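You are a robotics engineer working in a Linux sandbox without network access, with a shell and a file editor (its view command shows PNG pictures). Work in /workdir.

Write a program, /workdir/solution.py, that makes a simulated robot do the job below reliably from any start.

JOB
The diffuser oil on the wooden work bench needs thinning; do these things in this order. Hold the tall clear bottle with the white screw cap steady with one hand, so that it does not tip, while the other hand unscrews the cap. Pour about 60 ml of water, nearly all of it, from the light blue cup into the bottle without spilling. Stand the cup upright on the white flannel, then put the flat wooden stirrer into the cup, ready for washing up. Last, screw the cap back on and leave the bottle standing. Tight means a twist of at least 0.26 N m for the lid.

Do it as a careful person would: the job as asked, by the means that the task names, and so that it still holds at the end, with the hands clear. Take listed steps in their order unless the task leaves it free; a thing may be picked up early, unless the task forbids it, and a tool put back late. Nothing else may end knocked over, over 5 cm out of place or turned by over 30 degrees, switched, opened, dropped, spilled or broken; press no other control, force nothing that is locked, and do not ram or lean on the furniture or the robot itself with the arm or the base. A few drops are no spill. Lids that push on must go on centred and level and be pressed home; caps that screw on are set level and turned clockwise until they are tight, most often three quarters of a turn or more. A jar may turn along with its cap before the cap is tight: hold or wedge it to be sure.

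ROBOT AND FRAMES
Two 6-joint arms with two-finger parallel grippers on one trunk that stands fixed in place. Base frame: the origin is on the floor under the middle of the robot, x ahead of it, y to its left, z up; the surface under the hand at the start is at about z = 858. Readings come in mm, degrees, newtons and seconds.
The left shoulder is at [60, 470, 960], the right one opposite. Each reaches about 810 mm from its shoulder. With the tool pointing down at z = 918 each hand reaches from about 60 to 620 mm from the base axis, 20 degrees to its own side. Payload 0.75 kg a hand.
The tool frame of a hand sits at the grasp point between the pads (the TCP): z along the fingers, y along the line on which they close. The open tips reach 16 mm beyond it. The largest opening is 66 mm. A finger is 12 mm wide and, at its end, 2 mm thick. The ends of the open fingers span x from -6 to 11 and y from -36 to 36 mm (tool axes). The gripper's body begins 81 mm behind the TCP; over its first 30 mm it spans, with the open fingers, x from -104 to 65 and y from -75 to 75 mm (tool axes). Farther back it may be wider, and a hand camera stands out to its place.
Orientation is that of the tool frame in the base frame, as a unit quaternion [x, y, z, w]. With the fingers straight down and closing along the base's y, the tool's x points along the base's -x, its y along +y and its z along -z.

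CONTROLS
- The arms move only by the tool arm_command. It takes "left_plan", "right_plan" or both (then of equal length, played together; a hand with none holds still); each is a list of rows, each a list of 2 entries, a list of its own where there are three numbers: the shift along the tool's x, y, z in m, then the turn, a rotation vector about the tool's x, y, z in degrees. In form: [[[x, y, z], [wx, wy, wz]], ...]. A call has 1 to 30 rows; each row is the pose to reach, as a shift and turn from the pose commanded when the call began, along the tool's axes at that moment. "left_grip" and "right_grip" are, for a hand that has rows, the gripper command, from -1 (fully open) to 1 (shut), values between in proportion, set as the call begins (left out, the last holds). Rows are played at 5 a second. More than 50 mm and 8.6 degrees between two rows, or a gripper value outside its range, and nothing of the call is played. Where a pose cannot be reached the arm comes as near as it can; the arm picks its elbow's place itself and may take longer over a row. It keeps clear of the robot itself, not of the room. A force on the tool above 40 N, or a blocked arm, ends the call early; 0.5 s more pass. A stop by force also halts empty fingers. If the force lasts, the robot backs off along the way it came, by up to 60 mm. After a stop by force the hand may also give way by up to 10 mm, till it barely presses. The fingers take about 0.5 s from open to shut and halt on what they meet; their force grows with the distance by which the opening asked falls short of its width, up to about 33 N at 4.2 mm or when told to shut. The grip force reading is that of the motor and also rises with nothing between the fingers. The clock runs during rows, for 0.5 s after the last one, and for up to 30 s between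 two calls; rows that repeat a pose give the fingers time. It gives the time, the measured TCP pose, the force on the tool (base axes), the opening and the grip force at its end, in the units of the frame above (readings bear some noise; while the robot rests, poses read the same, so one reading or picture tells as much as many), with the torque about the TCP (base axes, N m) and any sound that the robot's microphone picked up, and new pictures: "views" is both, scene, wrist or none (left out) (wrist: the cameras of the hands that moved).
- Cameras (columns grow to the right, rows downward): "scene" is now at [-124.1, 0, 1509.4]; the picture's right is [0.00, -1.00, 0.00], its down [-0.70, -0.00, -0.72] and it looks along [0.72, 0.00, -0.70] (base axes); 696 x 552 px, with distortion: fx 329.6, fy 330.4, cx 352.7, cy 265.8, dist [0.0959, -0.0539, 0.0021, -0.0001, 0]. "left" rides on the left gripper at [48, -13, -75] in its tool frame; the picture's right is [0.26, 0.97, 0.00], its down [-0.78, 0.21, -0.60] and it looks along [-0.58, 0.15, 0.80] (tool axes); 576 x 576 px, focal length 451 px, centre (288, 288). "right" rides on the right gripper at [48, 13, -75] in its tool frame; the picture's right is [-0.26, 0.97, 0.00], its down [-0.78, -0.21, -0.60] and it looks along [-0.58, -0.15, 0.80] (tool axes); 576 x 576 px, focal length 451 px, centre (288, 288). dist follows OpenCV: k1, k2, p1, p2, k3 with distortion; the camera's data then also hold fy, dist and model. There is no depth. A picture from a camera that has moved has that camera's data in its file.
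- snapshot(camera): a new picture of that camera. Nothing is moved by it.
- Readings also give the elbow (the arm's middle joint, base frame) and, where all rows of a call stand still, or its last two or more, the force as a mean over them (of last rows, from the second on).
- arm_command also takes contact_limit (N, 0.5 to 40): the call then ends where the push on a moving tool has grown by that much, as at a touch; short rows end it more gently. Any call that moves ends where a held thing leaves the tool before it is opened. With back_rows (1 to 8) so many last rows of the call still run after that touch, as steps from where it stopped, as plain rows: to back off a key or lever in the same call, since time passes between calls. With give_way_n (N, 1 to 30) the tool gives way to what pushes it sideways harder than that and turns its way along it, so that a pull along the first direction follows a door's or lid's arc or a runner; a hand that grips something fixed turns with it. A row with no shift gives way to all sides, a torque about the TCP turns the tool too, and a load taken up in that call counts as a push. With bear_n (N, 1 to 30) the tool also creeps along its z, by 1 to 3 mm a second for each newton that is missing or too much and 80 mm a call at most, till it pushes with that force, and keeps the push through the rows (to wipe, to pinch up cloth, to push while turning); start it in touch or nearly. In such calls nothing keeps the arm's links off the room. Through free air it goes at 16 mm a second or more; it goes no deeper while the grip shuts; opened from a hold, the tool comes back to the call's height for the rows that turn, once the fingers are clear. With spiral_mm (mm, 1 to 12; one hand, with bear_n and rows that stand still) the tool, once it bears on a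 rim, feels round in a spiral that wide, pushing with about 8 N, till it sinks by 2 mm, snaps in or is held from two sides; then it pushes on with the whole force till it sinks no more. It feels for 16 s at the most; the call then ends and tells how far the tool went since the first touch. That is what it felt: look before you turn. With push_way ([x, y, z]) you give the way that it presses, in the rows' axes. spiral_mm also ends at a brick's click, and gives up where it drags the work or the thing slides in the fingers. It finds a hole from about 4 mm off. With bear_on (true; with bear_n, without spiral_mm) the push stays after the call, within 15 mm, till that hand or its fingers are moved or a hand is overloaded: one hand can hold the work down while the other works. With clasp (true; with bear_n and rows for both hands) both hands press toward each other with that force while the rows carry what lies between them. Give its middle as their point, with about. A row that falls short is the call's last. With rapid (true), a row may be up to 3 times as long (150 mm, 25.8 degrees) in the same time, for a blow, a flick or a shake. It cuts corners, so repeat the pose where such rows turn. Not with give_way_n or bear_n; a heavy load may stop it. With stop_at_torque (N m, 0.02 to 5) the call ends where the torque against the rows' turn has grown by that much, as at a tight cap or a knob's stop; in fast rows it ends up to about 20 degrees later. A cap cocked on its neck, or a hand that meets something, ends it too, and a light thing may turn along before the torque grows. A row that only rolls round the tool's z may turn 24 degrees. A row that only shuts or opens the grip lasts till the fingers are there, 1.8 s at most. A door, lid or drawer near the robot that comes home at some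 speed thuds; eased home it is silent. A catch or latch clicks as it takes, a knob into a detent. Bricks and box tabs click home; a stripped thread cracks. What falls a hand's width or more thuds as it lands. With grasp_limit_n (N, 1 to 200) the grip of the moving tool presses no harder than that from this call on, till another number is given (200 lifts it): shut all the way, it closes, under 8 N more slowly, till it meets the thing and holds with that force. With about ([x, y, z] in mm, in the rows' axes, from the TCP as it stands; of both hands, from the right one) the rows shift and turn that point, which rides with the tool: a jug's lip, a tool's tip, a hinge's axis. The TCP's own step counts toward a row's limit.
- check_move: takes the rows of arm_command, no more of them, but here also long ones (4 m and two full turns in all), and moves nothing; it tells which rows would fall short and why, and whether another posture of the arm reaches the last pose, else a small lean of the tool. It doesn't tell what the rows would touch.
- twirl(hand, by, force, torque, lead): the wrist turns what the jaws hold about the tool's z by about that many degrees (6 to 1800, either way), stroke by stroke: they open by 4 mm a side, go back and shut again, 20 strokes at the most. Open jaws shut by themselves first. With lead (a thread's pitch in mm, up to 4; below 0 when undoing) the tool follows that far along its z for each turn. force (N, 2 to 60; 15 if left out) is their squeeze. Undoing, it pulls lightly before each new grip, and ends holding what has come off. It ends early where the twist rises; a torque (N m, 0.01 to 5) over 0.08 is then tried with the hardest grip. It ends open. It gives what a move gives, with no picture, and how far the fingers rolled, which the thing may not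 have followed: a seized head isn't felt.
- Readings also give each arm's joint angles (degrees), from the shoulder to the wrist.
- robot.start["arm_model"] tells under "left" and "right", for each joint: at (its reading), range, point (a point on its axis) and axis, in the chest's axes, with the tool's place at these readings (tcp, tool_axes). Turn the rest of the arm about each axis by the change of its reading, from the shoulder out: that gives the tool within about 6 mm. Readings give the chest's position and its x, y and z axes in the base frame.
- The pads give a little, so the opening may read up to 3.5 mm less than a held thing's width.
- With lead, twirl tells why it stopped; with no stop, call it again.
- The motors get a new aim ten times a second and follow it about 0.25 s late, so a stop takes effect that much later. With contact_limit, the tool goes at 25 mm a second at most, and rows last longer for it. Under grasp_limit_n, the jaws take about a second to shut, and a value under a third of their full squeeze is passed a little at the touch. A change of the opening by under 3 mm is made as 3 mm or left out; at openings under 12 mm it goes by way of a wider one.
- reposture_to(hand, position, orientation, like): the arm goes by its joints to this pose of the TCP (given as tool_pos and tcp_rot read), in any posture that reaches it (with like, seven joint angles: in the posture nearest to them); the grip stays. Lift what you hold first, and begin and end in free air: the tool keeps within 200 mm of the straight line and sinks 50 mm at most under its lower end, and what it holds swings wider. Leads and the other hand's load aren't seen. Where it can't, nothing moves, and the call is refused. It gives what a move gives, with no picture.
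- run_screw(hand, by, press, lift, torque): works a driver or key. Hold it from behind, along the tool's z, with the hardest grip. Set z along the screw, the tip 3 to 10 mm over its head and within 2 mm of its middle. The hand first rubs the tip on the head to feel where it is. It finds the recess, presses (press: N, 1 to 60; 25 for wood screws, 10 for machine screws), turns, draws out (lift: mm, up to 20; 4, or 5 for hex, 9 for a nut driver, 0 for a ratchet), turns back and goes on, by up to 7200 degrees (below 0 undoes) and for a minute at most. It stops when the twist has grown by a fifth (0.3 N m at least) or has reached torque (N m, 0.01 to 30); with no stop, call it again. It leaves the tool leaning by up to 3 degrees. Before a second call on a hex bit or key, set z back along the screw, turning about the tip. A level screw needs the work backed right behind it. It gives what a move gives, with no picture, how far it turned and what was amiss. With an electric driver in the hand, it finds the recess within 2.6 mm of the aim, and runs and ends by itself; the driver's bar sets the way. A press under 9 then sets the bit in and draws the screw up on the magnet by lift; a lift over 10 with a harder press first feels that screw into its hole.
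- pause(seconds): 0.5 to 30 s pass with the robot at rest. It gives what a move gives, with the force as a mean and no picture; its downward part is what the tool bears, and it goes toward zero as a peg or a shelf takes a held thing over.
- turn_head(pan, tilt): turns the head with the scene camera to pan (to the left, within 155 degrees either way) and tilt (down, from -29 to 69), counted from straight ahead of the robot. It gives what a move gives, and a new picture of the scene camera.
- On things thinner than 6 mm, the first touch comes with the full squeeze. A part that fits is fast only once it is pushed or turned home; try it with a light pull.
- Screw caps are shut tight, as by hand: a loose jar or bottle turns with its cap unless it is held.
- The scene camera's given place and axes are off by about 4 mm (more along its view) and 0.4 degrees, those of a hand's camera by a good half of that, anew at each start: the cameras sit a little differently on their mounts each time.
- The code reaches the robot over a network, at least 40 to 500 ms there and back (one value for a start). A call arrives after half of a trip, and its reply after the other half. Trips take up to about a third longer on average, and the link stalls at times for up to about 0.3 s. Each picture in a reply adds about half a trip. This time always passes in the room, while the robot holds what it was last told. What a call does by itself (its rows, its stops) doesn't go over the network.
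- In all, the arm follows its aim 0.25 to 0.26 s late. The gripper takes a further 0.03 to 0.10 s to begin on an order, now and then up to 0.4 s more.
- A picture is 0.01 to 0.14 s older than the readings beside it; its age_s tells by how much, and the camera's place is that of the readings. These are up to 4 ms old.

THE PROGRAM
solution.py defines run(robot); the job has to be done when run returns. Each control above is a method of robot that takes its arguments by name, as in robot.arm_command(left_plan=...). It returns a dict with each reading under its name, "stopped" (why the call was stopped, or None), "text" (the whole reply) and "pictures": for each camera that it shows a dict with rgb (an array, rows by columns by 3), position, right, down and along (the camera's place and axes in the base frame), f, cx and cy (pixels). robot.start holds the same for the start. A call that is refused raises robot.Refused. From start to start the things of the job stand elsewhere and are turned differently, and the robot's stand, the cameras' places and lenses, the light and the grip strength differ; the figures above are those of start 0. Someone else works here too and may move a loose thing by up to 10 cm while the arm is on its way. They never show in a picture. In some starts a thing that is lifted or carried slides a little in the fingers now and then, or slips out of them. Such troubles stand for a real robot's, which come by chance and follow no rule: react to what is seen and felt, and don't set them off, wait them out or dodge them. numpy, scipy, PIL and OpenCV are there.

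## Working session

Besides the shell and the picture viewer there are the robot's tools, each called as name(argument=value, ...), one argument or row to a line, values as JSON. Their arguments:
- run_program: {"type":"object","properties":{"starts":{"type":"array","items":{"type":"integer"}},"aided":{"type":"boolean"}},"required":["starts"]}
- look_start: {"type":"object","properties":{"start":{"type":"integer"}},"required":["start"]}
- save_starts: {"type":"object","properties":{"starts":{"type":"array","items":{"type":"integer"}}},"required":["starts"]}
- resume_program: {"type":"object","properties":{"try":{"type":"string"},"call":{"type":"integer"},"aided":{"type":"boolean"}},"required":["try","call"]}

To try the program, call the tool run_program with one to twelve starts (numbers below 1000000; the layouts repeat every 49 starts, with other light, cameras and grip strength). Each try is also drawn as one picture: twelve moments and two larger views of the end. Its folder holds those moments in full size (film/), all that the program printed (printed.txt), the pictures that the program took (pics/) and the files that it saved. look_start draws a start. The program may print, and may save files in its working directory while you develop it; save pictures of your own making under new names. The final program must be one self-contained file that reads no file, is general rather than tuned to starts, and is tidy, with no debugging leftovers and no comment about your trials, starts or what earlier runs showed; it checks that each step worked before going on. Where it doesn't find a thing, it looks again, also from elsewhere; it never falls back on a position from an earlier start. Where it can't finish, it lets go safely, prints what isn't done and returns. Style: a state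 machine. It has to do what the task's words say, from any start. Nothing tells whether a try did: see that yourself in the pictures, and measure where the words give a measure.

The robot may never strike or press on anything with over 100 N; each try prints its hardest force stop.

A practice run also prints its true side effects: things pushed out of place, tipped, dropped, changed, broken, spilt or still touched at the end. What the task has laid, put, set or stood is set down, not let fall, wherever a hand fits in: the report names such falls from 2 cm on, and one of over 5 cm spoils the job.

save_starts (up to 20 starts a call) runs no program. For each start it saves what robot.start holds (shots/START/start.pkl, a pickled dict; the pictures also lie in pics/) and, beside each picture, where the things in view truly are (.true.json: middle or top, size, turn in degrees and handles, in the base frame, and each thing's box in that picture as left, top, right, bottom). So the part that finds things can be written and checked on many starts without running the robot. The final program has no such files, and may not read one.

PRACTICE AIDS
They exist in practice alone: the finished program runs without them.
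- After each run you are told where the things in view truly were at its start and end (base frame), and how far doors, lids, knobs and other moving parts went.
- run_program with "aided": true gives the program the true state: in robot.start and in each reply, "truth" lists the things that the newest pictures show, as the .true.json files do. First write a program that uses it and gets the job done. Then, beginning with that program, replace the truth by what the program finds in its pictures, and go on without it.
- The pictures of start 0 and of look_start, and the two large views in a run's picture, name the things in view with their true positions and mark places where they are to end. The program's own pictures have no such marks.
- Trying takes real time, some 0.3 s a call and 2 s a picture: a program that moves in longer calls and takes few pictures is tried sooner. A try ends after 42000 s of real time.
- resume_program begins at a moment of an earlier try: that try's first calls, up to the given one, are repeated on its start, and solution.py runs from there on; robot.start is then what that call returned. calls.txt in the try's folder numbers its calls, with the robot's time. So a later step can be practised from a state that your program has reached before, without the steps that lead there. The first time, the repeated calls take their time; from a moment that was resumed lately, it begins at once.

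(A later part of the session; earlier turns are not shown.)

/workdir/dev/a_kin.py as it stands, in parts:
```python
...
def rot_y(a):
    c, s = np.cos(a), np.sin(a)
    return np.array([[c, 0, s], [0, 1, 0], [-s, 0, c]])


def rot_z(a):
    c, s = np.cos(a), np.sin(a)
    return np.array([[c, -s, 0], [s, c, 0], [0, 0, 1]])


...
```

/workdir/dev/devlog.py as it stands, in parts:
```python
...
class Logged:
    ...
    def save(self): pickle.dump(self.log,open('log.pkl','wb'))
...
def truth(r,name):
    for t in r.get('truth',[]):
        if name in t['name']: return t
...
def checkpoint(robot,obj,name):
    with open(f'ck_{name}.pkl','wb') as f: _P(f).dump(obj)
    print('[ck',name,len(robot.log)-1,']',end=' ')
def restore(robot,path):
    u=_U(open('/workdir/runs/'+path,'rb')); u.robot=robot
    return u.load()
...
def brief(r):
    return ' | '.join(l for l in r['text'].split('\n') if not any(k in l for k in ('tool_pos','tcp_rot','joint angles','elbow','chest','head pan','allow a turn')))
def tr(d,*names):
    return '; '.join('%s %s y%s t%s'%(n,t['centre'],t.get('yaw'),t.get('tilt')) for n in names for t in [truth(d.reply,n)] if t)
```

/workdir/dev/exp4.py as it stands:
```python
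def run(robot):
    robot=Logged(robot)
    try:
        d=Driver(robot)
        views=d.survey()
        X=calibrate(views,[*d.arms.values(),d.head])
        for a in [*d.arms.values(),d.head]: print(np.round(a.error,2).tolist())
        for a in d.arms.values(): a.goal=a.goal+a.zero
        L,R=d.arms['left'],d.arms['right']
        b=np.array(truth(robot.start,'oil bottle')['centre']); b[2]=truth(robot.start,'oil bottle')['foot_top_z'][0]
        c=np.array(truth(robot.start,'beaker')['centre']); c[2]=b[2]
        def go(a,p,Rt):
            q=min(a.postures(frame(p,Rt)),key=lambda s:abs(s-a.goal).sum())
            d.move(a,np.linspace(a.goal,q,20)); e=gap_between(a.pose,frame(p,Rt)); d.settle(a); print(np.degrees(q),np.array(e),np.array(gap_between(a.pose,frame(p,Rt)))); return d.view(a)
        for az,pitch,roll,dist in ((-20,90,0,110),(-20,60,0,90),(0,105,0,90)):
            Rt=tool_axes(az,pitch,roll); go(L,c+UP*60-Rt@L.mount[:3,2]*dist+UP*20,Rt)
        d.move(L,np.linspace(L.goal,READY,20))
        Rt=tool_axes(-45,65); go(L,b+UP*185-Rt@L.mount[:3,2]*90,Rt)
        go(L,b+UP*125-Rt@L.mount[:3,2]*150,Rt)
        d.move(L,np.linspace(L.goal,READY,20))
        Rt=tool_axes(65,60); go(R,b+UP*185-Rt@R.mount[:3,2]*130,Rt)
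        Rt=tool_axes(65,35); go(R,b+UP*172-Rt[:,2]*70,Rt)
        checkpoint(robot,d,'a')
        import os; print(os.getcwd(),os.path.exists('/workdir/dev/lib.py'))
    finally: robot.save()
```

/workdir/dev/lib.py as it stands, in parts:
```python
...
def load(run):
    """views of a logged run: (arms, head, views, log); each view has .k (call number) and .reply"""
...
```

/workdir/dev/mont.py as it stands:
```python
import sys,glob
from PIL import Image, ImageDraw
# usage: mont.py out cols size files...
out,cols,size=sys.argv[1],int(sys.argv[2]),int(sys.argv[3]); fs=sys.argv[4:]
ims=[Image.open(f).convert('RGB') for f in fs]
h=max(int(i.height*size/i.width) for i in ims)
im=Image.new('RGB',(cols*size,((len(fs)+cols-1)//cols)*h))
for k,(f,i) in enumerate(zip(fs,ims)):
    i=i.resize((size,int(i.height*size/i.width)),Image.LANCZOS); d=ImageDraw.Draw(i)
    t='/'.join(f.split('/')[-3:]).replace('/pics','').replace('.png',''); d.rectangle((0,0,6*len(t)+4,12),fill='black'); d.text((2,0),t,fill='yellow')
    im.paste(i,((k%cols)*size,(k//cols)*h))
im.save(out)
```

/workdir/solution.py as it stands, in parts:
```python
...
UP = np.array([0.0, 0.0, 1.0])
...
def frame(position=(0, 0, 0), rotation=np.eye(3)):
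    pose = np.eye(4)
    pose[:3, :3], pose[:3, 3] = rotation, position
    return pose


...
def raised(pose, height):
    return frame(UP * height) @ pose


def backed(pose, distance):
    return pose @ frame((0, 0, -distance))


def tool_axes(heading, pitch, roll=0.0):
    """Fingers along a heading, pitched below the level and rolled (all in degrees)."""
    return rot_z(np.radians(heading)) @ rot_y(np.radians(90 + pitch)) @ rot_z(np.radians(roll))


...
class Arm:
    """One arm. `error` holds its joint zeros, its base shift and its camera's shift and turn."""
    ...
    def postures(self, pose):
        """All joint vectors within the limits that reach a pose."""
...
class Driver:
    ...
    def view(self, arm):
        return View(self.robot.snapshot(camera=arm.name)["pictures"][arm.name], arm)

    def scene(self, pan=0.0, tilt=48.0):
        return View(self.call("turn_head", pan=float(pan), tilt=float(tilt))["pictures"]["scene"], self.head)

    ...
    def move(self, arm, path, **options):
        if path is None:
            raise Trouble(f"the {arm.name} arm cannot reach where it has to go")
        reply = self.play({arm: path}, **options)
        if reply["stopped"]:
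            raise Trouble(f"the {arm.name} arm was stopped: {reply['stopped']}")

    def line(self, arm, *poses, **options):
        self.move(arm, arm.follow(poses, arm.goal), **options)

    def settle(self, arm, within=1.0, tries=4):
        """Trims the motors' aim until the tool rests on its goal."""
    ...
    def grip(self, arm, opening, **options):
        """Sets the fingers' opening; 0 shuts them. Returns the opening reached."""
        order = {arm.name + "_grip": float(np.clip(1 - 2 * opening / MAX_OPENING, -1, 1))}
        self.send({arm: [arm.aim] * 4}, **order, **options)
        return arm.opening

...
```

```bash
cd /workdir; cat dev/d_move.py dev/devlog.py dev/lib.py dev/exp6.py dev/exp5.py; cat tab.py
```

```text
# ---------------------------------------------------------------- driving the robot

MAX_OPENING = 66.0
SURVEY = {
    "left": [[-6, -61, 132, 81, 72, 67], [-8, 11, 61, 78, 108, 46], [7, 19, 47, 60, 104, 55],
             [82, 5, 60, -20, 118, 87], [80, -2, 88, -63, 91, -41], [63, 13, 70, -74, 101, -120],
             [50, 20, 51, -52, 78, -153], [81, -24, 112, -68, 35, -162], [-26, -40, 106, 18, 84, -119]],
    "right": [[-7, 9, 55, 18, 112, -85], [-6, 7, 76, 91, 83, 74], [30, 22, 46, 38, 91, 34],
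              [-42, -53, 131, 84, 77, 116], [14, -62, 129, 50, 58, 68], [73, -9, 96, -44, 48, 163],
              [63, -16, 102, -74, 38, -83], [56, 25, 43, -50, 87, -129], [79, -20, 88, -32, 116, 13]],
}


class Driver:
    """Plays joint paths as rows, makes up for the soft joints and keeps the readings."""

    def __init__(self, robot):
        self.robot = robot
        self.arms = {name: Arm(name, robot.start) for name in HANDS}
        self.head = Head()
        self.reply = robot.start

    def call(self, control, **arguments):
        try:
            self.reply = getattr(self.robot, control)(**arguments)
        except self.robot.Refused as refusal:
            raise Trouble(f"{control} was refused: {refusal}") from None
        for arm in self.arms.values():
            if arm.name + "_joint angles" in self.reply:
                arm.note(self.reply)
        return self.reply

    def view(self, arm):
        return View(self.robot.snapshot(camera=arm.name)["pictures"][arm.name], arm)

    def scene(self, pan=0.0, tilt=48.0):
        return View(self.call("turn_head", pan=float(pan), tilt=float(tilt))["pictures"]["scene"], self.head)

    def send(self, aims, **options):
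        """Plays lists of motor aims, all of one length, for one or both arms."""
        poses = {arm: [arm.chain(q)[0] for q in [arm.aim, *rows]] for arm, rows in aims.items()}
        sizes = np.max([[gap_between(a, b) for a, b in zip(p, p[1:])] for p in poses.values()], 0)
        parts = (sizes / [45, 7.5]).max(1).astype(int) + 1
        times = np.concatenate([k + np.arange(1, n + 1) / n for k, n in enumerate(parts)])
        aims = {arm: resample([arm.aim, *rows], np.arange(len(rows) + 1), times) for arm, rows in aims.items()}
        for batch in np.array_split(np.arange(len(times)), -(-len(times) // 30)):
            plans = {}
            for arm, rows in aims.items():
                undo = np.linalg.inv(arm.chain(arm.aim)[0])
                steps = [undo @ arm.chain(q)[0] for q in rows[batch]]
                plans[arm.name + "_plan"] = [
                    [(s[:3, 3] / 1000).tolist(), Rot.from_matrix(s[:3, :3]).as_rotvec(degrees=True).tolist()]
                    for s in steps]
            reply = self.call("arm_command", **plans, **options)
            for arm, rows in aims.items():
                arm.aim = rows[batch[-1]]
                if reply["stopped"]:
                    self.rejoin(arm)
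            if reply["stopped"]:
                break
        return reply

    def rejoin(self, arm):
        """Takes up an arm's state after the robot has moved or stopped it by itself."""
        arm.goal = arm.joints
        arm.aim = arm.read - arm.trail(arm.goal, 0)
        arm.way, arm.trim = np.zeros(6), np.zeros(6)

    def anchor(self, arm):
        """In free air: commands the present aim outright, so that later rows start from a known pose."""
        pose = arm.chain(arm.aim)[0]
        self.call("reposture_to", hand=arm.name, position=pose[:3, 3].tolist(),
                  orientation=Rot.from_matrix(pose[:3, :3]).as_quat().tolist(),
                  like=np.insert(np.degrees(arm.aim), 2, 0).tolist())
        arm.trim = np.zeros(6)

    def play(self, paths, speed=150.0, spin=36.0, **options):
        """Moves along joint paths, easing in and out; speed is in mm and spin in degrees a second."""
        paths = {arm: np.array([arm.goal, *path]) for arm, path in paths.items()}
        clocks = {}
        for arm, path in paths.items():
            poses = [arm.chain(q)[0] for q in path]
            sizes = np.array([gap_between(a, b) for a, b in zip(poses, poses[1:])]) / [speed, spin]
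            swing = np.degrees(np.abs(np.diff(path, axis=0)).max(1)) / (1.6 * spin)
            clocks[arm] = np.r_[0, np.cumsum(np.maximum(sizes.max(1), swing) + 1e-6)]
        count = int(5 * max(clock[-1] for clock in clocks.values())) + 3
        pace = np.minimum(np.minimum(np.arange(count) + 1, count - np.arange(count)), 3)
        aims = {}
        for arm, path in paths.items():
            aims[arm] = []
            for q in resample(path, clocks[arm] / clocks[arm][-1], np.cumsum(pace) / pace.sum()):
                step = q - arm.goal
                arm.way = np.clip(arm.way + step / np.radians(0.08), -1, 1)
                arm.trim = arm.trim * np.exp(-np.abs(step).max() / 0.5)
                arm.goal = q
                aims[arm].append(q - arm.zero - arm.trail(q, arm.way) + arm.trim)
        return self.send(aims, **options)

    def move(self, arm, path, **options):
        if path is None:
            raise Trouble(f"the {arm.name} arm cannot reach where it has to go")
        reply = self.play({arm: path}, **options)
        if reply["stopped"]:
            raise Trouble(f"the {arm.name} arm was stopped: {reply['stopped']}")

    def line(self, arm, *poses, **options):
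        self.move(arm, arm.follow(poses, arm.goal), **options)

    def settle(self, arm, within=1.0, tries=4):
        """Trims the motors' aim until the tool rests on its goal."""
        for _ in range(tries):
            distance, angle = gap_between(arm.pose, arm.forward(arm.goal))
            if distance < within and angle < within * 0.7:
                break
            short = np.clip(arm.goal - arm.joints, -0.03, 0.03)
            short[np.abs(short) < np.radians(0.08)] = 0
            arm.trim = arm.trim + np.where(short * arm.way < 0, 0.3, 0.9) * short
            arm.way = np.where(short == 0, arm.way, np.sign(short))
            self.send({arm: [arm.goal - arm.zero - arm.trail(arm.goal, arm.way) + arm.trim] * 2})

    def grip(self, arm, opening, **options):
        """Sets the fingers' opening; 0 shuts them. Returns the opening reached."""
        order = {arm.name + "_grip": float(np.clip(1 - 2 * opening / MAX_OPENING, -1, 1))}
        self.send({arm: [arm.aim] * 4}, **order, **options)
        return arm.opening

    def survey(self):
        """Pictures of the bench from many postures of both arms, and from the head."""
        views = [self.scene(pan) for pan in (15, -15)]
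        for arm in self.arms.values():
            self.anchor(arm)
        for k in range(len(SURVEY["left"])):
            paths = {arm: np.linspace(arm.goal, np.radians(SURVEY[name][k]), 20) for name, arm in self.arms.items()}
            if self.play(paths, speed=220.0)["stopped"]:
                raise Trouble("an arm was stopped while looking round")
            pictures = self.send({arm: [arm.aim] for arm in paths}, views="wrist")["pictures"]
            views += [View(pictures[arm.name], arm) for arm in paths]
        self.play({arm: np.linspace(arm.goal, READY, 20) for arm in self.arms.values()}, speed=220.0)
        return views


def resample(path, clock, times):
    return np.array([np.interp(times, clock, column) for column in np.transpose(path)]).T


import pickle, time
class Logged:
    def __init__(self, robot):
        self._r=robot; self.start=robot.start; self.Refused=robot.Refused; self.log=[('start',{},robot.start)]
    def __getattr__(self,name):
        def f(**kw):
            r=getattr(self._r,name)(**kw); self.log.append((name,kw,r)); return r
        return f
    def save(self): pickle.dump(self.log,open('log.pkl','wb'))
np.set_printoptions(suppress=True,linewidth=200,precision=1)
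def truth(r,name):
    for t in r.get('truth',[]):
        if name in t['name']: return t
class _P(pickle.Pickler):
    def persistent_id(self,o):
        if isinstance(o,Logged): return 'ROBOT'
        n=getattr(o,'__name__',None) if callable(o) else None
        if n and globals().get(n) is o and o.__module__==Logged.__module__: return n
class _U(pickle.Unpickler):
    def persistent_load(self,n): return self.robot if n=='ROBOT' else globals()[n]
def checkpoint(robot,obj,name):
    with open(f'ck_{name}.pkl','wb') as f: _P(f).dump(obj)
    print('[ck',name,len(robot.log)-1,']',end=' ')
def restore(robot,path):
    u=_U(open('/workdir/runs/'+path,'rb')); u.robot=robot
    return u.load()
def after_survey(robot,run):
    log=pickle.load(open(f'/workdir/runs/{run}/log.pkl','rb')); st=robot.start; robot.start=log[0][2]
    d=Driver(robot); robot.start=st
    for c,e in zip([*d.arms.values(),d.head],pickle.load(open(f'/workdir/runs/{run}/cal.pkl','rb'))[0]): c.error=e
    for a in d.arms.values(): a.note(st); d.rejoin(a); d.anchor(a)
    return d
def brief(r):
    return ' | '.join(l for l in r['text'].split('\n') if not any(k in l for k in ('tool_pos','tcp_rot','joint angles','elbow','chest','head pan','allow a turn')))
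def tr(d,*names):
    return '; '.join('%s %s y%s t%s'%(n,t['centre'],t.get('yaw'),t.get('tilt')) for n in names for t in [truth(d.reply,n)] if t)
import os
os.environ['OMP_NUM_THREADS']='1'; os.environ['OPENBLAS_NUM_THREADS']='1'
import glob,sys
_here=os.path.dirname(os.path.abspath(__file__))
for _f in sorted(glob.glob(_here+'/[a-z]_*.py'))+[_here+'/devlog.py']:
    exec(compile(open(_f).read(),_f,'exec'))
def load(run):
    """views of a logged run: (arms, head, views, log); each view has .k (call number) and .reply"""
    log=pickle.load(open(run+'/log.pkl','rb'))
    arms={h:Arm(h,log[0][2]) for h in HANDS}; head=Head(); views=[]
    for k,(n,kw,r) in enumerate(log):
        for a in arms.values():
            if a.name+'_joint angles' in r: a.note(r)
        for c,p in r['pictures'].items():
            v=View(p,head if c=='scene' else arms[c]); v.k=k; v.reply=r; v.cam=c; views.append(v)
    return arms,head,views,log
from PIL import Image
def prep(run):
    arms,head,views,log=load(run); cs=[*arms.values(),head]
    if os.path.exists(run+'/cal.pkl'):
        errs,X=pickle.load(open(run+'/cal.pkl','rb'))
        for c,e in zip(cs,errs): c.error=e
    else:
        X=calibrate(views[3:23],cs); pickle.dump(([c.error for c in cs],X),open(run+'/cal.pkl','wb'))
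    for v in views: v.place()
    balance(views[3:23],860.)
    return arms,head,views,log,X
def crop(v,pts,size=384,img=None,hull=True,pad=1.4):
    px=v.project(pts); c=(px.min(0)+px.max(0))/2; r=max(20,(px.max(0)-px.min(0)).max()/2*pad)
    if r>288: c=np.array([288,288.]); r=288
    s=size/(2*r); M=np.array([[s,0,size/2-s*c[0]],[0,s,size/2-s*c[1]]])
    if img is None: img=v.rgb
    elif img.ndim==2: img=np.repeat((np.nan_to_num(img,nan=.3)*255).astype(np.uint8)[...,None],3,2)
    o=cv2.warpAffine(img,M,(size,size),flags=cv2.INTER_CUBIC)
    if hull: px=v.project(outline(v,pts,6)[0]@pts)
    for p in px*s+M[:,2]: cv2.circle(o,(int(round(p[0])),int(round(p[1]))),1,(255,0,0),-1)
    return o
def sheet(ims,cols,name='../m.png'):
    ims=list(ims)+[np.zeros_like(ims[0])]*(-len(ims)%cols)
    Image.fromarray(np.vstack([np.hstack(ims[i:i+cols]) for i in range(0,len(ims),cols)])).save(name)
def run(robot):
    robot=Logged(robot)
    try:
        d=restore(robot,'009_start5/ck_a.pkl'); L,R=d.arms.values()
        b=np.array([371.2,191,858.])
        def C(a,z=207): return frame(b+UP*z,tool_axes(-42+a,90))
        def st(s): r=d.reply; print(s,'Mz %.2f/%.2f Fz %.0f w %.1f'%(r['left_moment'][2],r['right_moment'][2],r['left_force'][2],L.opening),L.pose[:3,3]-b,'lag %.1f'%np.degrees(L.goal-L.joints)[5],tr(d,'lid')[4:],truth(r,'bottle')['yaw'],truth(r,'bottle')['centre'][2])
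        z=207
        for k in range(2):
            d.line(L,C(-150,z)); d.settle(L); d.grip(L,0); st('grip')
            for a in range(-90,151,60):
                z+=0.6
                d.line(L,C(a,z)); st(a)
            if k==0: d.grip(L,54); d.line(L,C(0,z))
        d.line(L,C(150,z+10),speed=20); st('up'); d.view(R)
        d.line(L,C(150,z+45),speed=30); st('up'); d.view(R); d.view(L)
        d.line(L,C(0,z+45)); d.view(R)
        checkpoint(robot,d,'b')
        P=frame([330,420,858+207-186.5+2],tool_axes(-10,90))
        d.line(L,raised(P,230),raised(P,30)); d.settle(L); d.view(R); d.scene(15); d.line(L,P,speed=25); d.settle(L); st('down'); d.grip(L,60); d.line(L,raised(P,60)); d.view(L); st('put')
        H=R.forward(R.goal); d.grip(R,66); d.line(R,backed(H,70),raised(backed(H,110),110),speed=60); d.view(R); st('off')
        d.line(L,raised(P,200))
        checkpoint(robot,d,'c')
    finally: robot.save()
def run(robot):
    robot=Logged(robot)
    try:
        d=after_survey(robot,'007_start5'); L,R=d.arms.values()
        b=np.array([371.2,191,858.])
        def go(a,P):
            q=min(a.postures(P),key=lambda s:abs(s-a.goal).sum()+10*(s[4]<0)); print(np.degrees(q))
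            d.move(a,np.linspace(a.goal,q,20)); d.settle(a)
        H=backed(frame(b+UP*168,tool_axes(50,5,180)),4)
        go(R,raised(backed(H,80),60)); d.line(R,backed(H,70)); d.view(R); d.line(R,H,speed=50); d.settle(R); d.view(R)
        d.grip(R,0); print(brief(d.reply),R.pose[:3,3]-H[:3,3],tr(d,'bottle','lid')); d.view(R)
        C=frame(b+UP*207,tool_axes(-42,90))
        go(L,raised(C,45)); d.grip(L,54); d.line(L,C,speed=50); d.settle(L); d.view(R); d.view(L)
        checkpoint(robot,d,'a')
        r=d.call('twirl',hand='left',by=-900,force=30,lead=-3,torque=1.0); print(brief(r),L.pose[:3,3]-C[:3,3],tr(d,'bottle','lid'),np.degrees(L.joints)); d.rejoin(L); d.view(R)
        d.line(L,raised(L.pose,40),speed=30); print(brief(d.reply),tr(d,'bottle','lid')); d.view(R); d.view(L); d.scene(15)
        checkpoint(robot,d,'b')
    finally: robot.save()
import json,sys,glob
for s in range(40):
    d=json.load(open(f'shots/{s}/pics/000_scene.true.json'))
    T={t['name']:t for t in d['things']}
    o=f'{s:2d} '
    for n in ['diffuser oil bottle','lid','soaking beaker','wooden stirrer']:
        t=T.get(n)
        if not t: o+=f'| {n} NONE '; continue
        o+='| %4d %4d %s z%s y%4d '%(t['centre'][0],t['centre'][1],[int(v) for v in t['size']],[int(v) for v in t['foot_top_z']],t['yaw']) if n!='lid' else '| %s z%s '%([int(v) for v in t['size']],[int(v) for v in t['foot_top_z']])
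    t=T.get('face flannel')
    o+='| fl %s'%t['centre'] if t else 'NOFL'
    print(o)
```

View /workdir/start0/pics/000_scene.png

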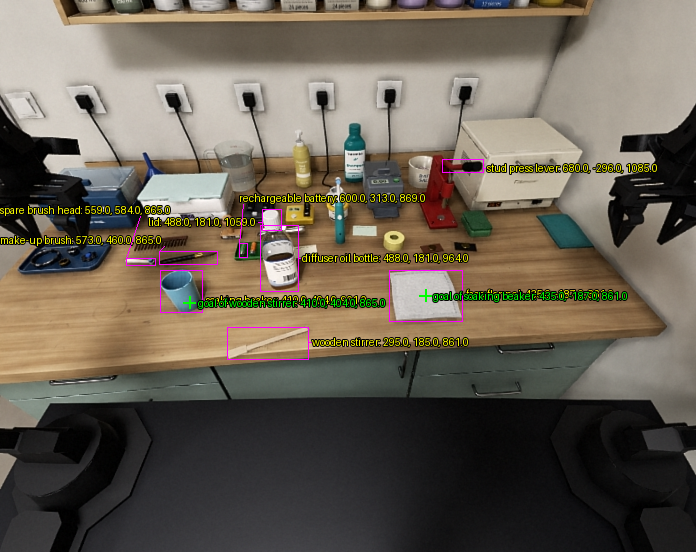

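```bash
cd /workdir; python3 tab.py; ls runs; ls runs/010_start5; cat shots/5/pics/000_scene.true.json | head -c 5000
```

```text
 0 |  488  181 [76, 76, 213] z[858, 1071] y-166 | [38, 38, 30] z[1044, 1074] |  410  404 [66, 64, 85] z[858, 943] y-110 |  295  185 [180, 20, 6] z[857, 864] y 111 | fl [435.0, -187.0, 861.0]
 1 |  474  112 [76, 76, 213] z[853, 1066] y  35 | [38, 38, 30] z[1040, 1070] |  382  349 [66, 64, 85] z[853, 939] y 147 |  343  144 [180, 20, 6] z[853, 860] y -80 | fl [471.0, -165.0, 856.0]
 2 |  450   41 [76, 76, 213] z[869, 1082] y  20 | lid NONE |  505  381 [66, 64, 85] z[869, 954] y 176 |  354  325 [180, 20, 6] z[868, 875] y-169 | fl [463.0, -142.0, 872.0]
 3 |  525  -37 [76, 76, 213] z[851, 1064] y-173 | lid NONE |  421  330 [66, 64, 85] z[851, 936] y-129 |  399   84 [180, 20, 6] z[851, 857] y  33 | fl [422.0, -234.0, 854.0]
 4 |  461  115 [76, 76, 213] z[860, 1073] y  58 | [38, 38, 30] z[1047, 1077] |  403  487 [66, 64, 85] z[860, 946] y   9 |  413  269 [180, 20, 6] z[860, 867] y-138 | fl [558.0, -590.0, 863.0]
 5 |  371  190 [76, 76, 213] z[856, 1069] y   6 | [38, 38, 30] z[1043, 1073] |  455  384 [66, 64, 85] z[856, 942] y -44 |  304  262 [180, 20, 6] z[856, 863] y -90 | fl [366.0, -175.0, 859.0]
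 6 |  537   67 [76, 76, 213] z[867, 1080] y 136 | lid NONE |  375  297 [66, 64, 85] z[867, 952] y -31 |  364  151 [180, 20, 6] z[866, 873] y  56 | fl [484.0, -170.0, 870.0]
 7 |  462   48 [76, 76, 213] z[859, 1072] y -58 | lid NONE |  535  412 [66, 64, 85] z[859, 944] y -51 |  566  251 [180, 20, 6] z[859, 865] y -17 | fl [520.0, -194.0, 862.0]
 8 |  444  -65 [76, 76, 213] z[851, 1064] y-108 | [38, 38, 30] z[1037, 1067] |  442  326 [66, 64, 85] z[851, 936] y  34 |  334  219 [180, 20, 6] z[850, 857] y-113 | fl [414.0, -224.0, 854.0]
 9 |  465   28 [76, 76, 213] z[853, 1066] y 131 | lid NONE |  351  428 [66, 64, 85] z[853, 939] y -49 |  340  186 [180, 20, 6] z[853, 860] y 141 | fl [385.0, -164.0, 856.0]
10 |  499   13 [76, 76, 213] z[851, 1064] y  16 | lid NONE |  395  357 [66, 64, 85] z[851, 937] y -69 |  420  178 [180, 20, 6] z[851, 858] y 167 | fl [446.0, -180.0, 854.0]
11 |  459  -11 [76, 76, 213] z[869, 1082] y 171 | lid NONE |  363  249 [66, 64, 85] z[869, 955] y  46 |  308   45 [180, 20, 6] z[869, 876] y 155 | fl [366.0, -342.0, 872.0]
12 |  469   94 [76, 76, 213] z[859, 1072] y-106 | [38, 38, 30] z[1046, 1076] |  456  339 [66, 64, 85] z[859, 945] y   4 |  258  404 [180, 20, 6] z[859, 866] y -85 | fl [580.0, -582.0, 862.0]
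13 |  442  -58 [76, 76, 213] z[867, 1080] y -90 | lid NONE |  445  125 [66, 64, 85] z[867, 953] y  -8 |  266   11 [180, 20, 6] z[867, 874] y 144 | fl [342.0, -425.0, 870.0]
14 |  492   10 [76, 76, 213] z[853, 1066] y -84 | lid NONE |  470  196 [66, 64, 85] z[853, 938] y  46 |  370  345 [180, 20, 6] z[852, 859] y -55 | fl [442.0, -184.0, 856.0]
15 |  461   47 [76, 76, 213] z[868, 1081] y -42 | lid NONE |  379  385 [66, 64, 85] z[868, 953] y  10 |  308  282 [180, 20, 6] z[868, 874] y -93 | fl [405.0, -216.0, 871.0]
16 |  571  167 [76, 76, 213] z[868, 1081] y  78 | [38, 38, 30] z[1055, 1085] |  582  341 [66, 64, 85] z[868, 953] y-118 |  457  354 [180, 20, 6] z[868, 874] y-118 | fl [557.0, -138.0, 871.0]
17 |  439   98 [76, 76, 213] z[859, 1072] y-165 | [38, 38, 30] z[1045, 1075] |  429  224 [66, 64, 85] z[859, 944] y -74 |  281  395 [180, 20, 6] z[858, 865] y 157 | fl [367.0, -197.0, 862.0]
18 |  458   28 [76, 76, 213] z[851, 1064] y -61 | lid NONE |  579  316 [66, 64, 85] z[851, 937] y -50 |  436  326 [180, 20, 6] z[851, 858] y -65 | fl [537.0, -158.0, 854.0]
19 |  510 -386 [76, 76, 213] z[861, 1074] y  93 | [38, 38, 30] z[1047, 1077] |  567   33 [66, 64, 85] z[861, 946] y  68 |  466  -19 [180, 20, 6] z[860, 867] y-110 | fl [408.0, -536.0, 864.0]
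20 |  415   -5 [76, 76, 213] z[867, 1080] y  48 | lid NONE |  438  233 [66, 64, 85] z[867, 953] y -22 |  324  354 [180, 20, 6] z[867, 874] y 106 | fl [445.0, -197.0, 870.0]
21 |  440   75 [76, 76, 213] z[870, 1083] y  90 | [38, 38, 30] z[1056, 1086] |  396  331 [66, 64, 85] z[870, 955] y-131 |  281  163 [180, 20, 6] z[869, 876] y 112 | fl [362.0, -256.0, 873.0]
22 |  496  -15 [76, 76, 213] z[864, 1077] y -44 | lid NONE |  476  279 [66, 64, 85] z[864, 949] y 110 |  316  223 [180, 20, 6] z[864, 870] y  67 | fl [402.0, -282.0, 867.0]
23 |  467  -23 [76, 76, 213] z[860, 1073] y  85 | lid NONE |  474  208 [66, 64, 85] z[860, 946] y 125 |  359  372 [180, 20, 6] z[860, 867] y-124 | fl [446.0, -175.0, 863.0]
24 |  466  -11 [76, 76, 213] z[859, 1072] y  17 | lid NONE |  390  380 [66, 64, 85] z[859, 944] y  26 |  262  212 [180, 20, 6] z[859, 865] y -78 | fl [379.0, -163.0, 862.0]
25 |  547  -57 [76, 76, 213] z[859, 1072] y-143 | lid NONE |  500  128 [66, 64, 85] z[859, 944] y  52 |  404  301 [180, 20, 6] z[858, 865] y -67 | fl [417.0, -265.0, 862.0]
26 |  389  -15 [76, 76, 213] z[865, 1078] y 144 | lid NONE |  531  299 [66, 64, 85] z[865, 950] y-108 |  352  353 [180, 20, 6] z[865, 871] y-144 | fl [374.0, -210.0, 868.0]
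27 |  425    7 [76, 76, 213] z[853, 1066] y  39 | lid NONE |  498  140 [66, 64, 85] z[853, 938] y -70 |  297  260 [180, 20, 6] z[852, 859] y 100 | fl [360.0, -289.0, 856.0]
28 |  422   64 [76, 76, 213] z[868, 1081] y -70 | [38, 38, 30] z[1055, 1085] |  414  249 [66, 64, 85] z[868, 953] y -38 |  287  133 [180, 20, 6] z[868, 874] y -69 | fl [375.0, -182.0, 871.0]
29 |  430  150 [76, 76, 213] z[853, 1066] y-152 | [38, 38, 30] z[1040, 1070] |  449  330 [66, 64, 85] z[853, 938] y -73 |  289  439 [180, 20, 6] z[853, 859] y 118 | fl [555.0, -620.0, 856.0]
30 |  396   49 [76, 76, 213] z[856, 1069] y -93 | [38, 38, 30] z[1043, 1073] |  473  319 [66, 64, 85] z[856, 941] y 112 |  287  267 [180, 20, 6] z[856, 862] y -92 | fl [390.0, -174.0, 859.0]
31 |  374  -92 [76, 76, 213] z[859, 1072] y  15 | [38, 38, 30] z[1045, 1075] |  491  100 [66, 64, 85] z[859, 944] y-168 |  290  200 [180, 20, 6] z[858, 865] y  75 | fl [424.0, -333.0, 862.0]
32 |  557   32 [76, 76, 213] z[859, 1072] y 119 | lid NONE |  512  367 [66, 64, 85] z[859, 945] y 155 |  414  202 [180, 20, 6] z[859, 866] y -69 | fl [474.0, -130.0, 862.0]
33 |  592  185 [76, 76, 213] z[859, 1072] y -51 | [38, 38, 30] z[1045, 1075] |  489  280 [66, 64, 85] z[859, 944] y  97 |  409  311 [180, 20, 6] z[858, 865] y 102 | fl [530.0, -138.0, 862.0]
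34 |  491    3 [76, 76, 213] z[858, 1071] y 127 | lid NONE |  398  256 [66, 64, 85] z[858, 943] y  71 |  307   70 [180, 20, 6] z[857, 864] y-104 | fl [367.0, -275.0, 861.0]
35 |  450  -88 [76, 76, 213] z[853, 1066] y-111 | [38, 38, 30] z[1039, 1069] |  409  191 [66, 64, 85] z[853, 938] y 140 |  270   -1 [180, 20, 6] z[852, 859] y-113 | fl [382.0, -431.0, 856.0]
36 |  521  106 [76, 76, 213] z[851, 1064] y   4 | [38, 38, 30] z[1037, 1067] |  375  365 [66, 64, 85] z[851, 936] y -55 |  346  181 [180, 20, 6] z[850, 857] y-104 | fl [439.0, -180.0, 854.0]
37 |  488  -35 [76, 76, 213] z[868, 1081] y  65 | lid NONE |  494   93 [66, 64, 85] z[868, 954] y  96 |  311   24 [180, 20, 6] z[868, 875] y  73 | fl [404.0, -364.0, 871.0]
38 |  540   20 [76, 76, 213] z[869, 1082] y  21 | lid NONE |  518  233 [66, 64, 85] z[869, 954] y-154 |  401   38 [180, 20, 6] z[868, 875] y 107 | fl [456.0, -303.0, 872.0]
39 |  388   27 [76, 76, 213] z[857, 1070] y-119 | lid NONE |  533  189 [66, 64, 85] z[857, 942] y-101 |  352  333 [180, 20, 6] z[857, 863] y -55 | fl [449.0, -192.0, 860.0]
003_start0
004_start0
004_start49
005_start0
006_start5
007_start5
008_start5
009_start5
010_start5
calls.txt
ck_b.pkl
ck_c.pkl
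film
film.png
log.pkl
pics
printed.txt
solution.py
{"time_s": 0.0, "things": [{"name": "diffuser oil bottle", "centre": [371.0, 190.0, 963.0], "size": [76.0, 76.0, 213.0], "yaw": 6.0, "tilt": 0, "foot_top_z": [856.0, 1069.0], "box": [277, 234, 317, 303]}, {"name": "soaking beaker", "centre": [455.0, 384.0, 899.0], "size": [66.0, 64.0, 85.0], "yaw": -44.0, "tilt": 0, "foot_top_z": [856.0, 942.0], "box": [212, 227, 246, 268]}, {"name": "face flannel", "centre": [366.0, -175.0, 859.0], "corners": [[445.0, -99.0, 859.0], [288.0, -92.0, 859.0], [283.0, -249.0, 859.0], [440.0, -257.0, 859.0]], "top_z": 861.0, "own_corners": [[288.0, -92.0, 859.0], [283.0, -249.0, 859.0], [440.0, -257.0, 859.0], [445.0, -99.0, 859.0]], "lies_open": 1.0, "box": [419, 277, 494, 341]}, {"name": "wooden stirrer", "centre": [304.0, 262.0, 859.0], "size": [180.0, 20.0, 6.0], "yaw": -90.0, "tilt": 0, "foot_top_z": [856.0, 863.0], "box": [225, 305, 303, 318]}, {"name": "lid", "centre": [371.0, 190.0, 1058.0], "size": [38.0, 38.0, 30.0], "yaw": 6.0, "tilt": 0, "foot_top_z": [1043.0, 1073.0], "box": [280, 217, 300, 241]}, {"name": "stud press lever", "centre": [602.0, -303.0, 1084.0], "handles": [[548.0, -303.0, 1111.0]], "moves": "turns", "axis": [0.0, -1.0, 0.0], "pivot": [738.0, -304.0, 1026.0], "now": -0.0, "shut_open": [0.0, 32.0], "box": [502, 155, 549, 177]}, {"name": "make-up brush", "centre": [554.0, 459.0, 863.0], "size": [146.0, 14.0, 14.0], "yaw": -78.0, "tilt": 9, "foot_top_z": [855.0, 871.0], "box": [192, 228, 248, 236]}, {"name": "spare brush head", "centre": [549.0, 584.0, 864.0], "size": [76.0, 14.0, 16.0], "yaw": -100.0, "tilt": 1, "foot_top_z": [855.0, 873.0], "box": [163, 225, 189, 235]}, {"name": "leather tab", "centre": [538.0, -343.0, 861.0], "size": [62.0, 34.0, 9.0], "yaw": -102.0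, "tilt": 0, "foot_top_z": [856.0, 865.0], "box": [501, 251, 527, 266]}, {"name": "rechargeable battery", "centre": [569.0, 311.0, 867.0], "size": [14.0, 50.0, 14.0], "yaw": -90.0, "tilt": 9, "foot_top_z": [859.0, 875.0], "box": [269, 223, 278, 238]}, {"name": "hot towel cabinet door", "centre": [697.0, -549.0, 987.0], "handles": [[661.0, -549.0, 1041.0]], "moves": "turns", "axis": [0.0, -1.0, 0.0], "pivot": [702.0, -549.0, 908.0], "now": 0.0, "shut_open": [0.0, 88.0], "box": [535, 154, 681, 215]}, {"name": "sponge", "centre": [627.0, -403.0, 873.0], "corners": [[672.0, -433.0, 885.0], [672.0, -374.0, 860.0], [583.0, -373.0, 860.0], [583.0, -433.0, 860.0]], "top_z": 888.0, "box": [515, 216, 552, 249]}, {"name": "stud press ram", "centre": [668.0, -304.0, 973.0], "moves": "slides", "axis": [0.0, 0.0, -1.0], "now": 0.0, "shut_open": [0.0, 37.0], "box": [493, 169, 514, 212]}, {"name": "leather tab", "centre": [538.0, -243.0, 861.0], "size": [62.0, 34.0, 9.0], "yaw": -82.0, "tilt": 0, "foot_top_z": [856.0, 865.0], "box": [461, 250, 488, 261]}]}
```

```bash
cd /workdir/dev; cat > exp7.py <<'EOF'
def run(robot):
    robot=Logged(robot)
    try:
        d=restore(robot,'010_start5/ck_c.pkl'); L,R=d.arms.values()
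        b=np.array([370.2,194,858.]); c=np.array([454.8,385.7,858])
        def go(a,P):
            q=min(a.postures(P),key=lambda s:abs(s-a.goal).sum()); print(np.degrees(q))
            d.move(a,np.linspace(a.goal,q,20)); d.settle(a)
        G=frame(c+UP*35,tool_axes(-35,32))
        d.grip(L,66)
        go(L,raised(backed(G,50),120)); d.line(L,frame((-45*np.cos(-.61),-45*np.sin(-.61),10))@G); d.settle(L); d.view(L)
        d.line(L,G,speed=40); d.settle(L); d.view(L); print(tr(d,'beaker'))
        d.grip(L,0,grasp_limit_n=12); print(brief(d.reply),tr(d,'beaker')); d.view(L)
        hold=np.linalg.inv(frame(c))@G
        d.line(L,raised(G,40),speed=40); d.view(L); print(L.opening,truth(d.reply,'beaker'))
        d.line(L,raised(G,190)); d.scene(15); print(L.opening,truth(d.reply,'beaker'))
        checkpoint(robot,(d,hold),'a')
    finally: robot.save()
EOF
cat > mk.sh <<'EOF'
#!/bin/bash
cd /workdir/dev; cat [a-z]_*.py devlog.py $1 > ../solution.py
EOF
chmod +x mk.sh; ./mk.sh exp7.py
python3 - <<'EOF'
exec(open('/workdir/dev/lib.py').read().replace("os.path.dirname(os.path.abspath(__file__))","'/workdir/dev'"))
st=pickle.load(open('/workdir/shots/5/start.pkl','rb')); L=Arm('left',st)
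c=np.array([454.8,385.7,858])
for h in (-60,-35,-12,20):
  for z in (35,120,230):
    print(h,z,[np.degrees(q) for q in L.postures(frame(c+UP*z,tool_axes(h,32)))])
EOF
```

```text
-60 35 [array([ -11.4,   14.4,  127.8,   82.1,   54.2, -134.2]), array([-11.4,  14.4, 127.8, -97.9, -54.2,  45.8])]
-60 120 [array([ -11.4,    2.3,  123. ,   71. ,   58.2, -114.5]), array([ -11.4,    2.3,  123. , -109. ,  -58.2,   65.5])]
-60 230 [array([-11.4,  -6.6, 110.2,  60.7,  67.2, -92.2]), array([ -11.4,   -6.6,  110.2, -119.3,  -67.2,   87.8])]
-35 35 [array([  -2.9,    6.6,  140.6,  117.9,   36.1, -145.6]), array([ -2.9,   6.6, 140.6, -62.1, -36.1,  34.4])]
-35 120 [array([  -2.9,   -8. ,  135.2,   88.1,   31.4, -110.2]), array([ -2.9,  -8. , 135.2, -91.9, -31.4,  69.8])]
-35 230 [array([ -2.9, -17.9, 121.3,  55.4,  39.3, -70.7]), array([  -2.9,  -17.9,  121.3, -124.6,  -39.3,  109.3])]
-12 35 [array([ 12.1,   3.7, 145.1,   0.1, -26.8,  -0.1])]
-12 120 [array([ 12.1, -12. , 139.3,   0.6,  -5.3,  -0.5])]
-12 230 [array([ 12.1, -22.2, 125. ,  -0.2,  19.2,   0.2])]
20 35 [array([  31.1,    9.1,  136.6, -102.1,   42.4,  139.5]), array([ 31.1,   9.1, 136.6,  77.9, -42.4, -40.5])]
20 120 [array([ 31.1,  -4.6, 131.5, -81. ,  41.9, 111.2]), array([ 31.1,  -4.6, 131.5,  99. , -41.9, -68.8])]
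20 230 [array([ 31.1, -14.3, 118. , -59.6,  49.9,  80.9]), array([ 31.1, -14.3, 118. , 120.4, -49.9, -99.1])]
```

```bash
cd /workdir/dev; python3 - <<'EOF'
exec(open('/workdir/dev/lib.py').read().replace("os.path.dirname(os.path.abspath(__file__))","'/workdir/dev'"))
st=pickle.load(open('/workdir/shots/5/start.pkl','rb')); L=Arm('left',st)
c=np.array([454.8,385.7,858]); b=np.array([370.2,194,858.])
hold=frame(UP*35,tool_axes(0,32))
def cup(P,u,t,a): return frame(P,rot_z(np.radians(u))@rot_y(np.radians(t)))@frame((-32.7,0,-85.5),rot_z(np.radians(-a)))
for h in (-75,-60,-42,-20):
  for t in (0,30,60,90,115):
    print(h,t,[np.degrees(q) for q in L.postures(cup(b+UP*222,h-90,t,-90)@hold)])
EOF
```

```text
-75 0 [array([ 19.2,  -3. , 118.1,  68.4,  49. , -96.8]), array([  19.2,   -3. ,  118.1, -111.6,  -49. ,   83.2])]
-75 30 [array([  22.8,   -8.4,  122.2,   76.1,   31.6, -125.8]), array([  22.8,   -8.4,  122.2, -103.9,  -31.6,   54.2])]
-75 60 [array([ 27. , -12.3, 127.9, -64.5, -20.9,  -6.3])]
-75 90 [array([ 30.7, -13.2, 133.8, 156.9,  32.8, 109.7]), array([ 30.7, -13.2, 133.8, -23.1, -32.8, -70.3])]
-75 115 [array([ 32.2, -11. , 137.7, 163.3,  51.2,  82.1]), array([ 32.2, -11. , 137.7, -16.7, -51.2, -97.9])]
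-60 0 [array([ 24. ,  -9.8, 125.6,  70.2,  32. , -88.1]), array([  24. ,   -9.8,  125.6, -109.8,  -32. ,   91.9])]
-60 30 [array([  29.7,  -13.9,  127.7,   70.6,   12.2, -110.4]), array([  29.7,  -13.9,  127.7, -109.4,  -12.2,   69.6])]
-60 60 [array([  36.2,  -16. ,  131.4, -155.9,   10.9,   93.6]), array([ 36.2, -16. , 131.4,  24.1, -10.9, -86.4])]
-60 90 [array([  41.4,  -15.3,  135.8, -154.8,   33.1,   68.5]), array([  41.4,  -15.3,  135.8,   25.2,  -33.1, -111.5])]
-60 115 [array([  43.4,  -12.4,  139.1, -163.7,   51.1,   55.1]), array([  43.4,  -12.4,  139.1,   16.3,  -51.1, -124.9])]
-42 0 [array([ 33.8, -15.4, 131. ,  46.2,   9.6, -50.2]), array([  33.8,  -15.4,  131. , -133.8,   -9.6,  129.8])]
-42 30 [array([ 41.2, -16.7, 130.3, -72.5,  15.4,  45.5]), array([  41.2,  -16.7,  130.3,  107.5,  -15.4, -134.5])]
-42 60 [array([  48.7,  -15.6,  131.1, -100.1,   34.3,   48.9]), array([  48.7,  -15.6,  131.1,   79.9,  -34.3, -131.1])]
-42 90 [array([  54.1,  -12.5,  133.1, -117.7,   51.8,   40.4]), array([  54.1,  -12.5,  133.1,   62.3,  -51.8, -139.6])]
-42 115 [array([  56. ,   -8.9,  135.5, -131.9,   64.3,   30.6]), array([  56. ,   -8.9,  135.5,   48.1,  -64.3, -149.4])]
-20 0 [array([ 49.1, -15.5, 131.1, -69. ,  26.2,  83.3]), array([ 49.1, -15.5, 131.1, 111. , -26.2, -96.7])]
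-20 30 [array([ 55.1, -13. , 126.9, -74.1,  47.1,  63.9]), array([  55.1,  -13. ,  126.9,  105.9,  -47.1, -116.1])]
-20 60 [array([ 60.5,  -8.6, 124.2, -84.3,  64.7,  47.5]), array([  60.5,   -8.6,  124.2,   95.7,  -64.7, -132.5])]
-20 90 [array([ 63.9,  -3.6, 123.6, -97.2,  77.8,  30.8]), array([  63.9,   -3.6,  123.6,   82.8,  -77.8, -149.2])]
-20 115 [array([  65.1,    0.4,  124.9, -109.5,   85.3,   16.2]), array([  65.1,    0.4,  124.9,   70.5,  -85.3, -163.8])]
```

resume_program(
  try="010_start5",
  call=98,
  aided=true,
)

```text
start 5: the program ran to its end; ended at 219 s after 21 calls; force stops 0; side effects: beaker is still touched; picture: runs/011_start5/film.png
truly, at the start (base frame, mm): diffuser oil bottle middle [371.0, 190.0, 963.0], turned 6.0 degrees; soaking beaker middle [455.0, 384.0, 899.0], turned -44.0 degrees; face flannel middle [366.0, -175.0, 859.0], its own corners [[288.0, -92.0, 859.0], [283.0, -249.0, 859.0], [440.0, -257.0, 859.0], [445.0, -99.0, 859.0]], 100% lying open; wooden stirrer middle [304.0, 262.0, 859.0], turned -90.0 degrees; lid middle [371.0, 190.0, 1058.0], turned 6.0 degrees; stud press lever middle [602.0, -303.0, 1084.0], turned to -0.0 degrees (shut 0.0, open 32.0); make-up brush middle [554.0, 459.0, 863.0], turned -78.0 degrees; spare brush head middle [549.0, 584.0, 864.0], turned -100.0 degrees; leather tab middle [538.0, -343.0, 861.0], turned -102.0 degrees; rechargeable battery middle [569.0, 311.0, 867.0], turned -90.0 degrees; hot towel cabinet door middle [697.0, -549.0, 987.0], turned to 0.0 degrees (shut 0.0, open 88.0); sponge middle [627.0, -403.0, 873.0]; stud press ram middle [668.0, -304.0, 973.0], slid to 0.0 (shut 0.0, open 37.0); leather tab middle [538.0, -243.0, 861.0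], turned -82.0 degrees
truly, at the end (base frame, mm): diffuser oil bottle middle [370.0, 193.0, 963.0], turned 8.0 degrees; soaking beaker middle [454.0, 383.0, 1087.0], turned -44.0 degrees; face flannel middle [366.0, -175.0, 859.0], its own corners [[288.0, -92.0, 859.0], [283.0, -249.0, 859.0], [440.0, -257.0, 859.0], [445.0, -99.0, 859.0]], 100% lying open; wooden stirrer middle [304.0, 262.0, 859.0], turned -90.0 degrees; lid middle [331.0, 427.0, 871.0], turned 128.0 degrees; make-up brush middle [554.0, 459.0, 863.0], turned -78.0 degrees; rechargeable battery middle [569.0, 311.0, 867.0], turned -90.0 degrees; rechargeable battery middle [569.0, 283.0, 867.0], turned -90.0 degrees; battery tray middle [569.0, 267.0, 862.0], turned -90.0 degrees; rechargeable battery middle [569.0, 251.0, 867.0], turned -90.0 degrees; laundry stamp middle [649.0, 356.0, 895.0], turned -90.0 degrees; rechargeable battery middle [569.0, 221.0, 867.0], turned -90.0 degrees; spare brush head middle [549.0, 584.0, 864.0], turned -100.0 degrees; wide-tooth comb middle [629.0, 556.0, 859.0], turned -84.0 degrees; salt scoop middle [646.0, 206.0, 871.0], turned -90.0 degrees; ultraviolet steriliser start button middle [728.0, 431.0, 880.0], slid to -0.0 (shut 0.0, open 3.0)
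truly, parts that move: stud press lever turns from 0 (shut) to 32 (open) degrees: -0 at the start, -0 to -0 on the way, -0 at the end; hot towel cabinet door turns from 0 (shut) to 88 (open) degrees: 0 at the start, 0 to 0 on the way, 0 at the end; stud press ram slides from 0 (shut) to 37 (open) mm: 0 at the start, 0 to 0 on the way, 0 at the end; electric toothbrush power button slides from 0 (shut) to 3 (open) mm: -0 at the start, -0 to -0 on the way, -0 at the end; battery tester test button slides from 0 (shut) to 3 (open) mm: -0 at the start, -0 to -0 on the way, -0 at the end; ultraviolet steriliser start button slides from 0 (shut) to 3 (open) mm: -0 at the start, -0 to -0 on the way, -0 at the end; battery charger switch slides from 0 (shut) to 14 (open) mm: 0 at the start, 0 to 0 on the way, 0 at the end
[-10.2 -20.9 133.6  66.8  40.9 -88.5]
beaker [455.0, 384.0, 899.0] y-44.0 t0
clock: 212.8 | left_force: [-3.0, -1.7, 3.9] | left_mean force: [-3.46, -0.43, 3.86] | left_moment: [0.19, 0.14, 0.17] | left_grip_width: 57.7 | left_grip_force: 9.9 | right_force: [0.2, 1.5, -7.3] | right_mean force: [0.96, 1.07, -7.37] | right_moment: [0.04, -0.06, -0.06] | right_grip_width: 65.9 | right_grip_force: 0.0 beaker [455.0, 384.0, 899.0] y-44.0 t0
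57.7 {'name': 'soaking beaker', 'centre': [454.0, 384.0, 939.0], 'size': [66.0, 64.0, 85.0], 'yaw': -44.0, 'tilt': 0, 'foot_top_z': [896.0, 981.0]}
57.7 {'name': 'soaking beaker', 'centre': [454.0, 383.0, 1087.0], 'size': [66.0, 64.0, 85.0], 'yaw': -44.0, 'tilt': 0, 'foot_top_z': [1044.0, 1130.0]}
[ck a 21 ]
```

```bash
cd /workdir; ls runs/011_start5/pics | tail; python3 dev/mont.py m.png 3 500 $(ls runs/011_start5/pics/*.png | tail -5) $(ls runs/011_start5/film/* | tail -1); tail -3 runs/011_start5/calls.txt | cut -c1-200
```

```text
142_left.json
142_left.png
145_left.json
145_left.png
147_left.json
147_left.png
150_left.json
150_left.png
152_scene.json
152_scene.png
117 215.4 s snapshot
118 217.7 s arm_command
119 218.8 s turn_head
```

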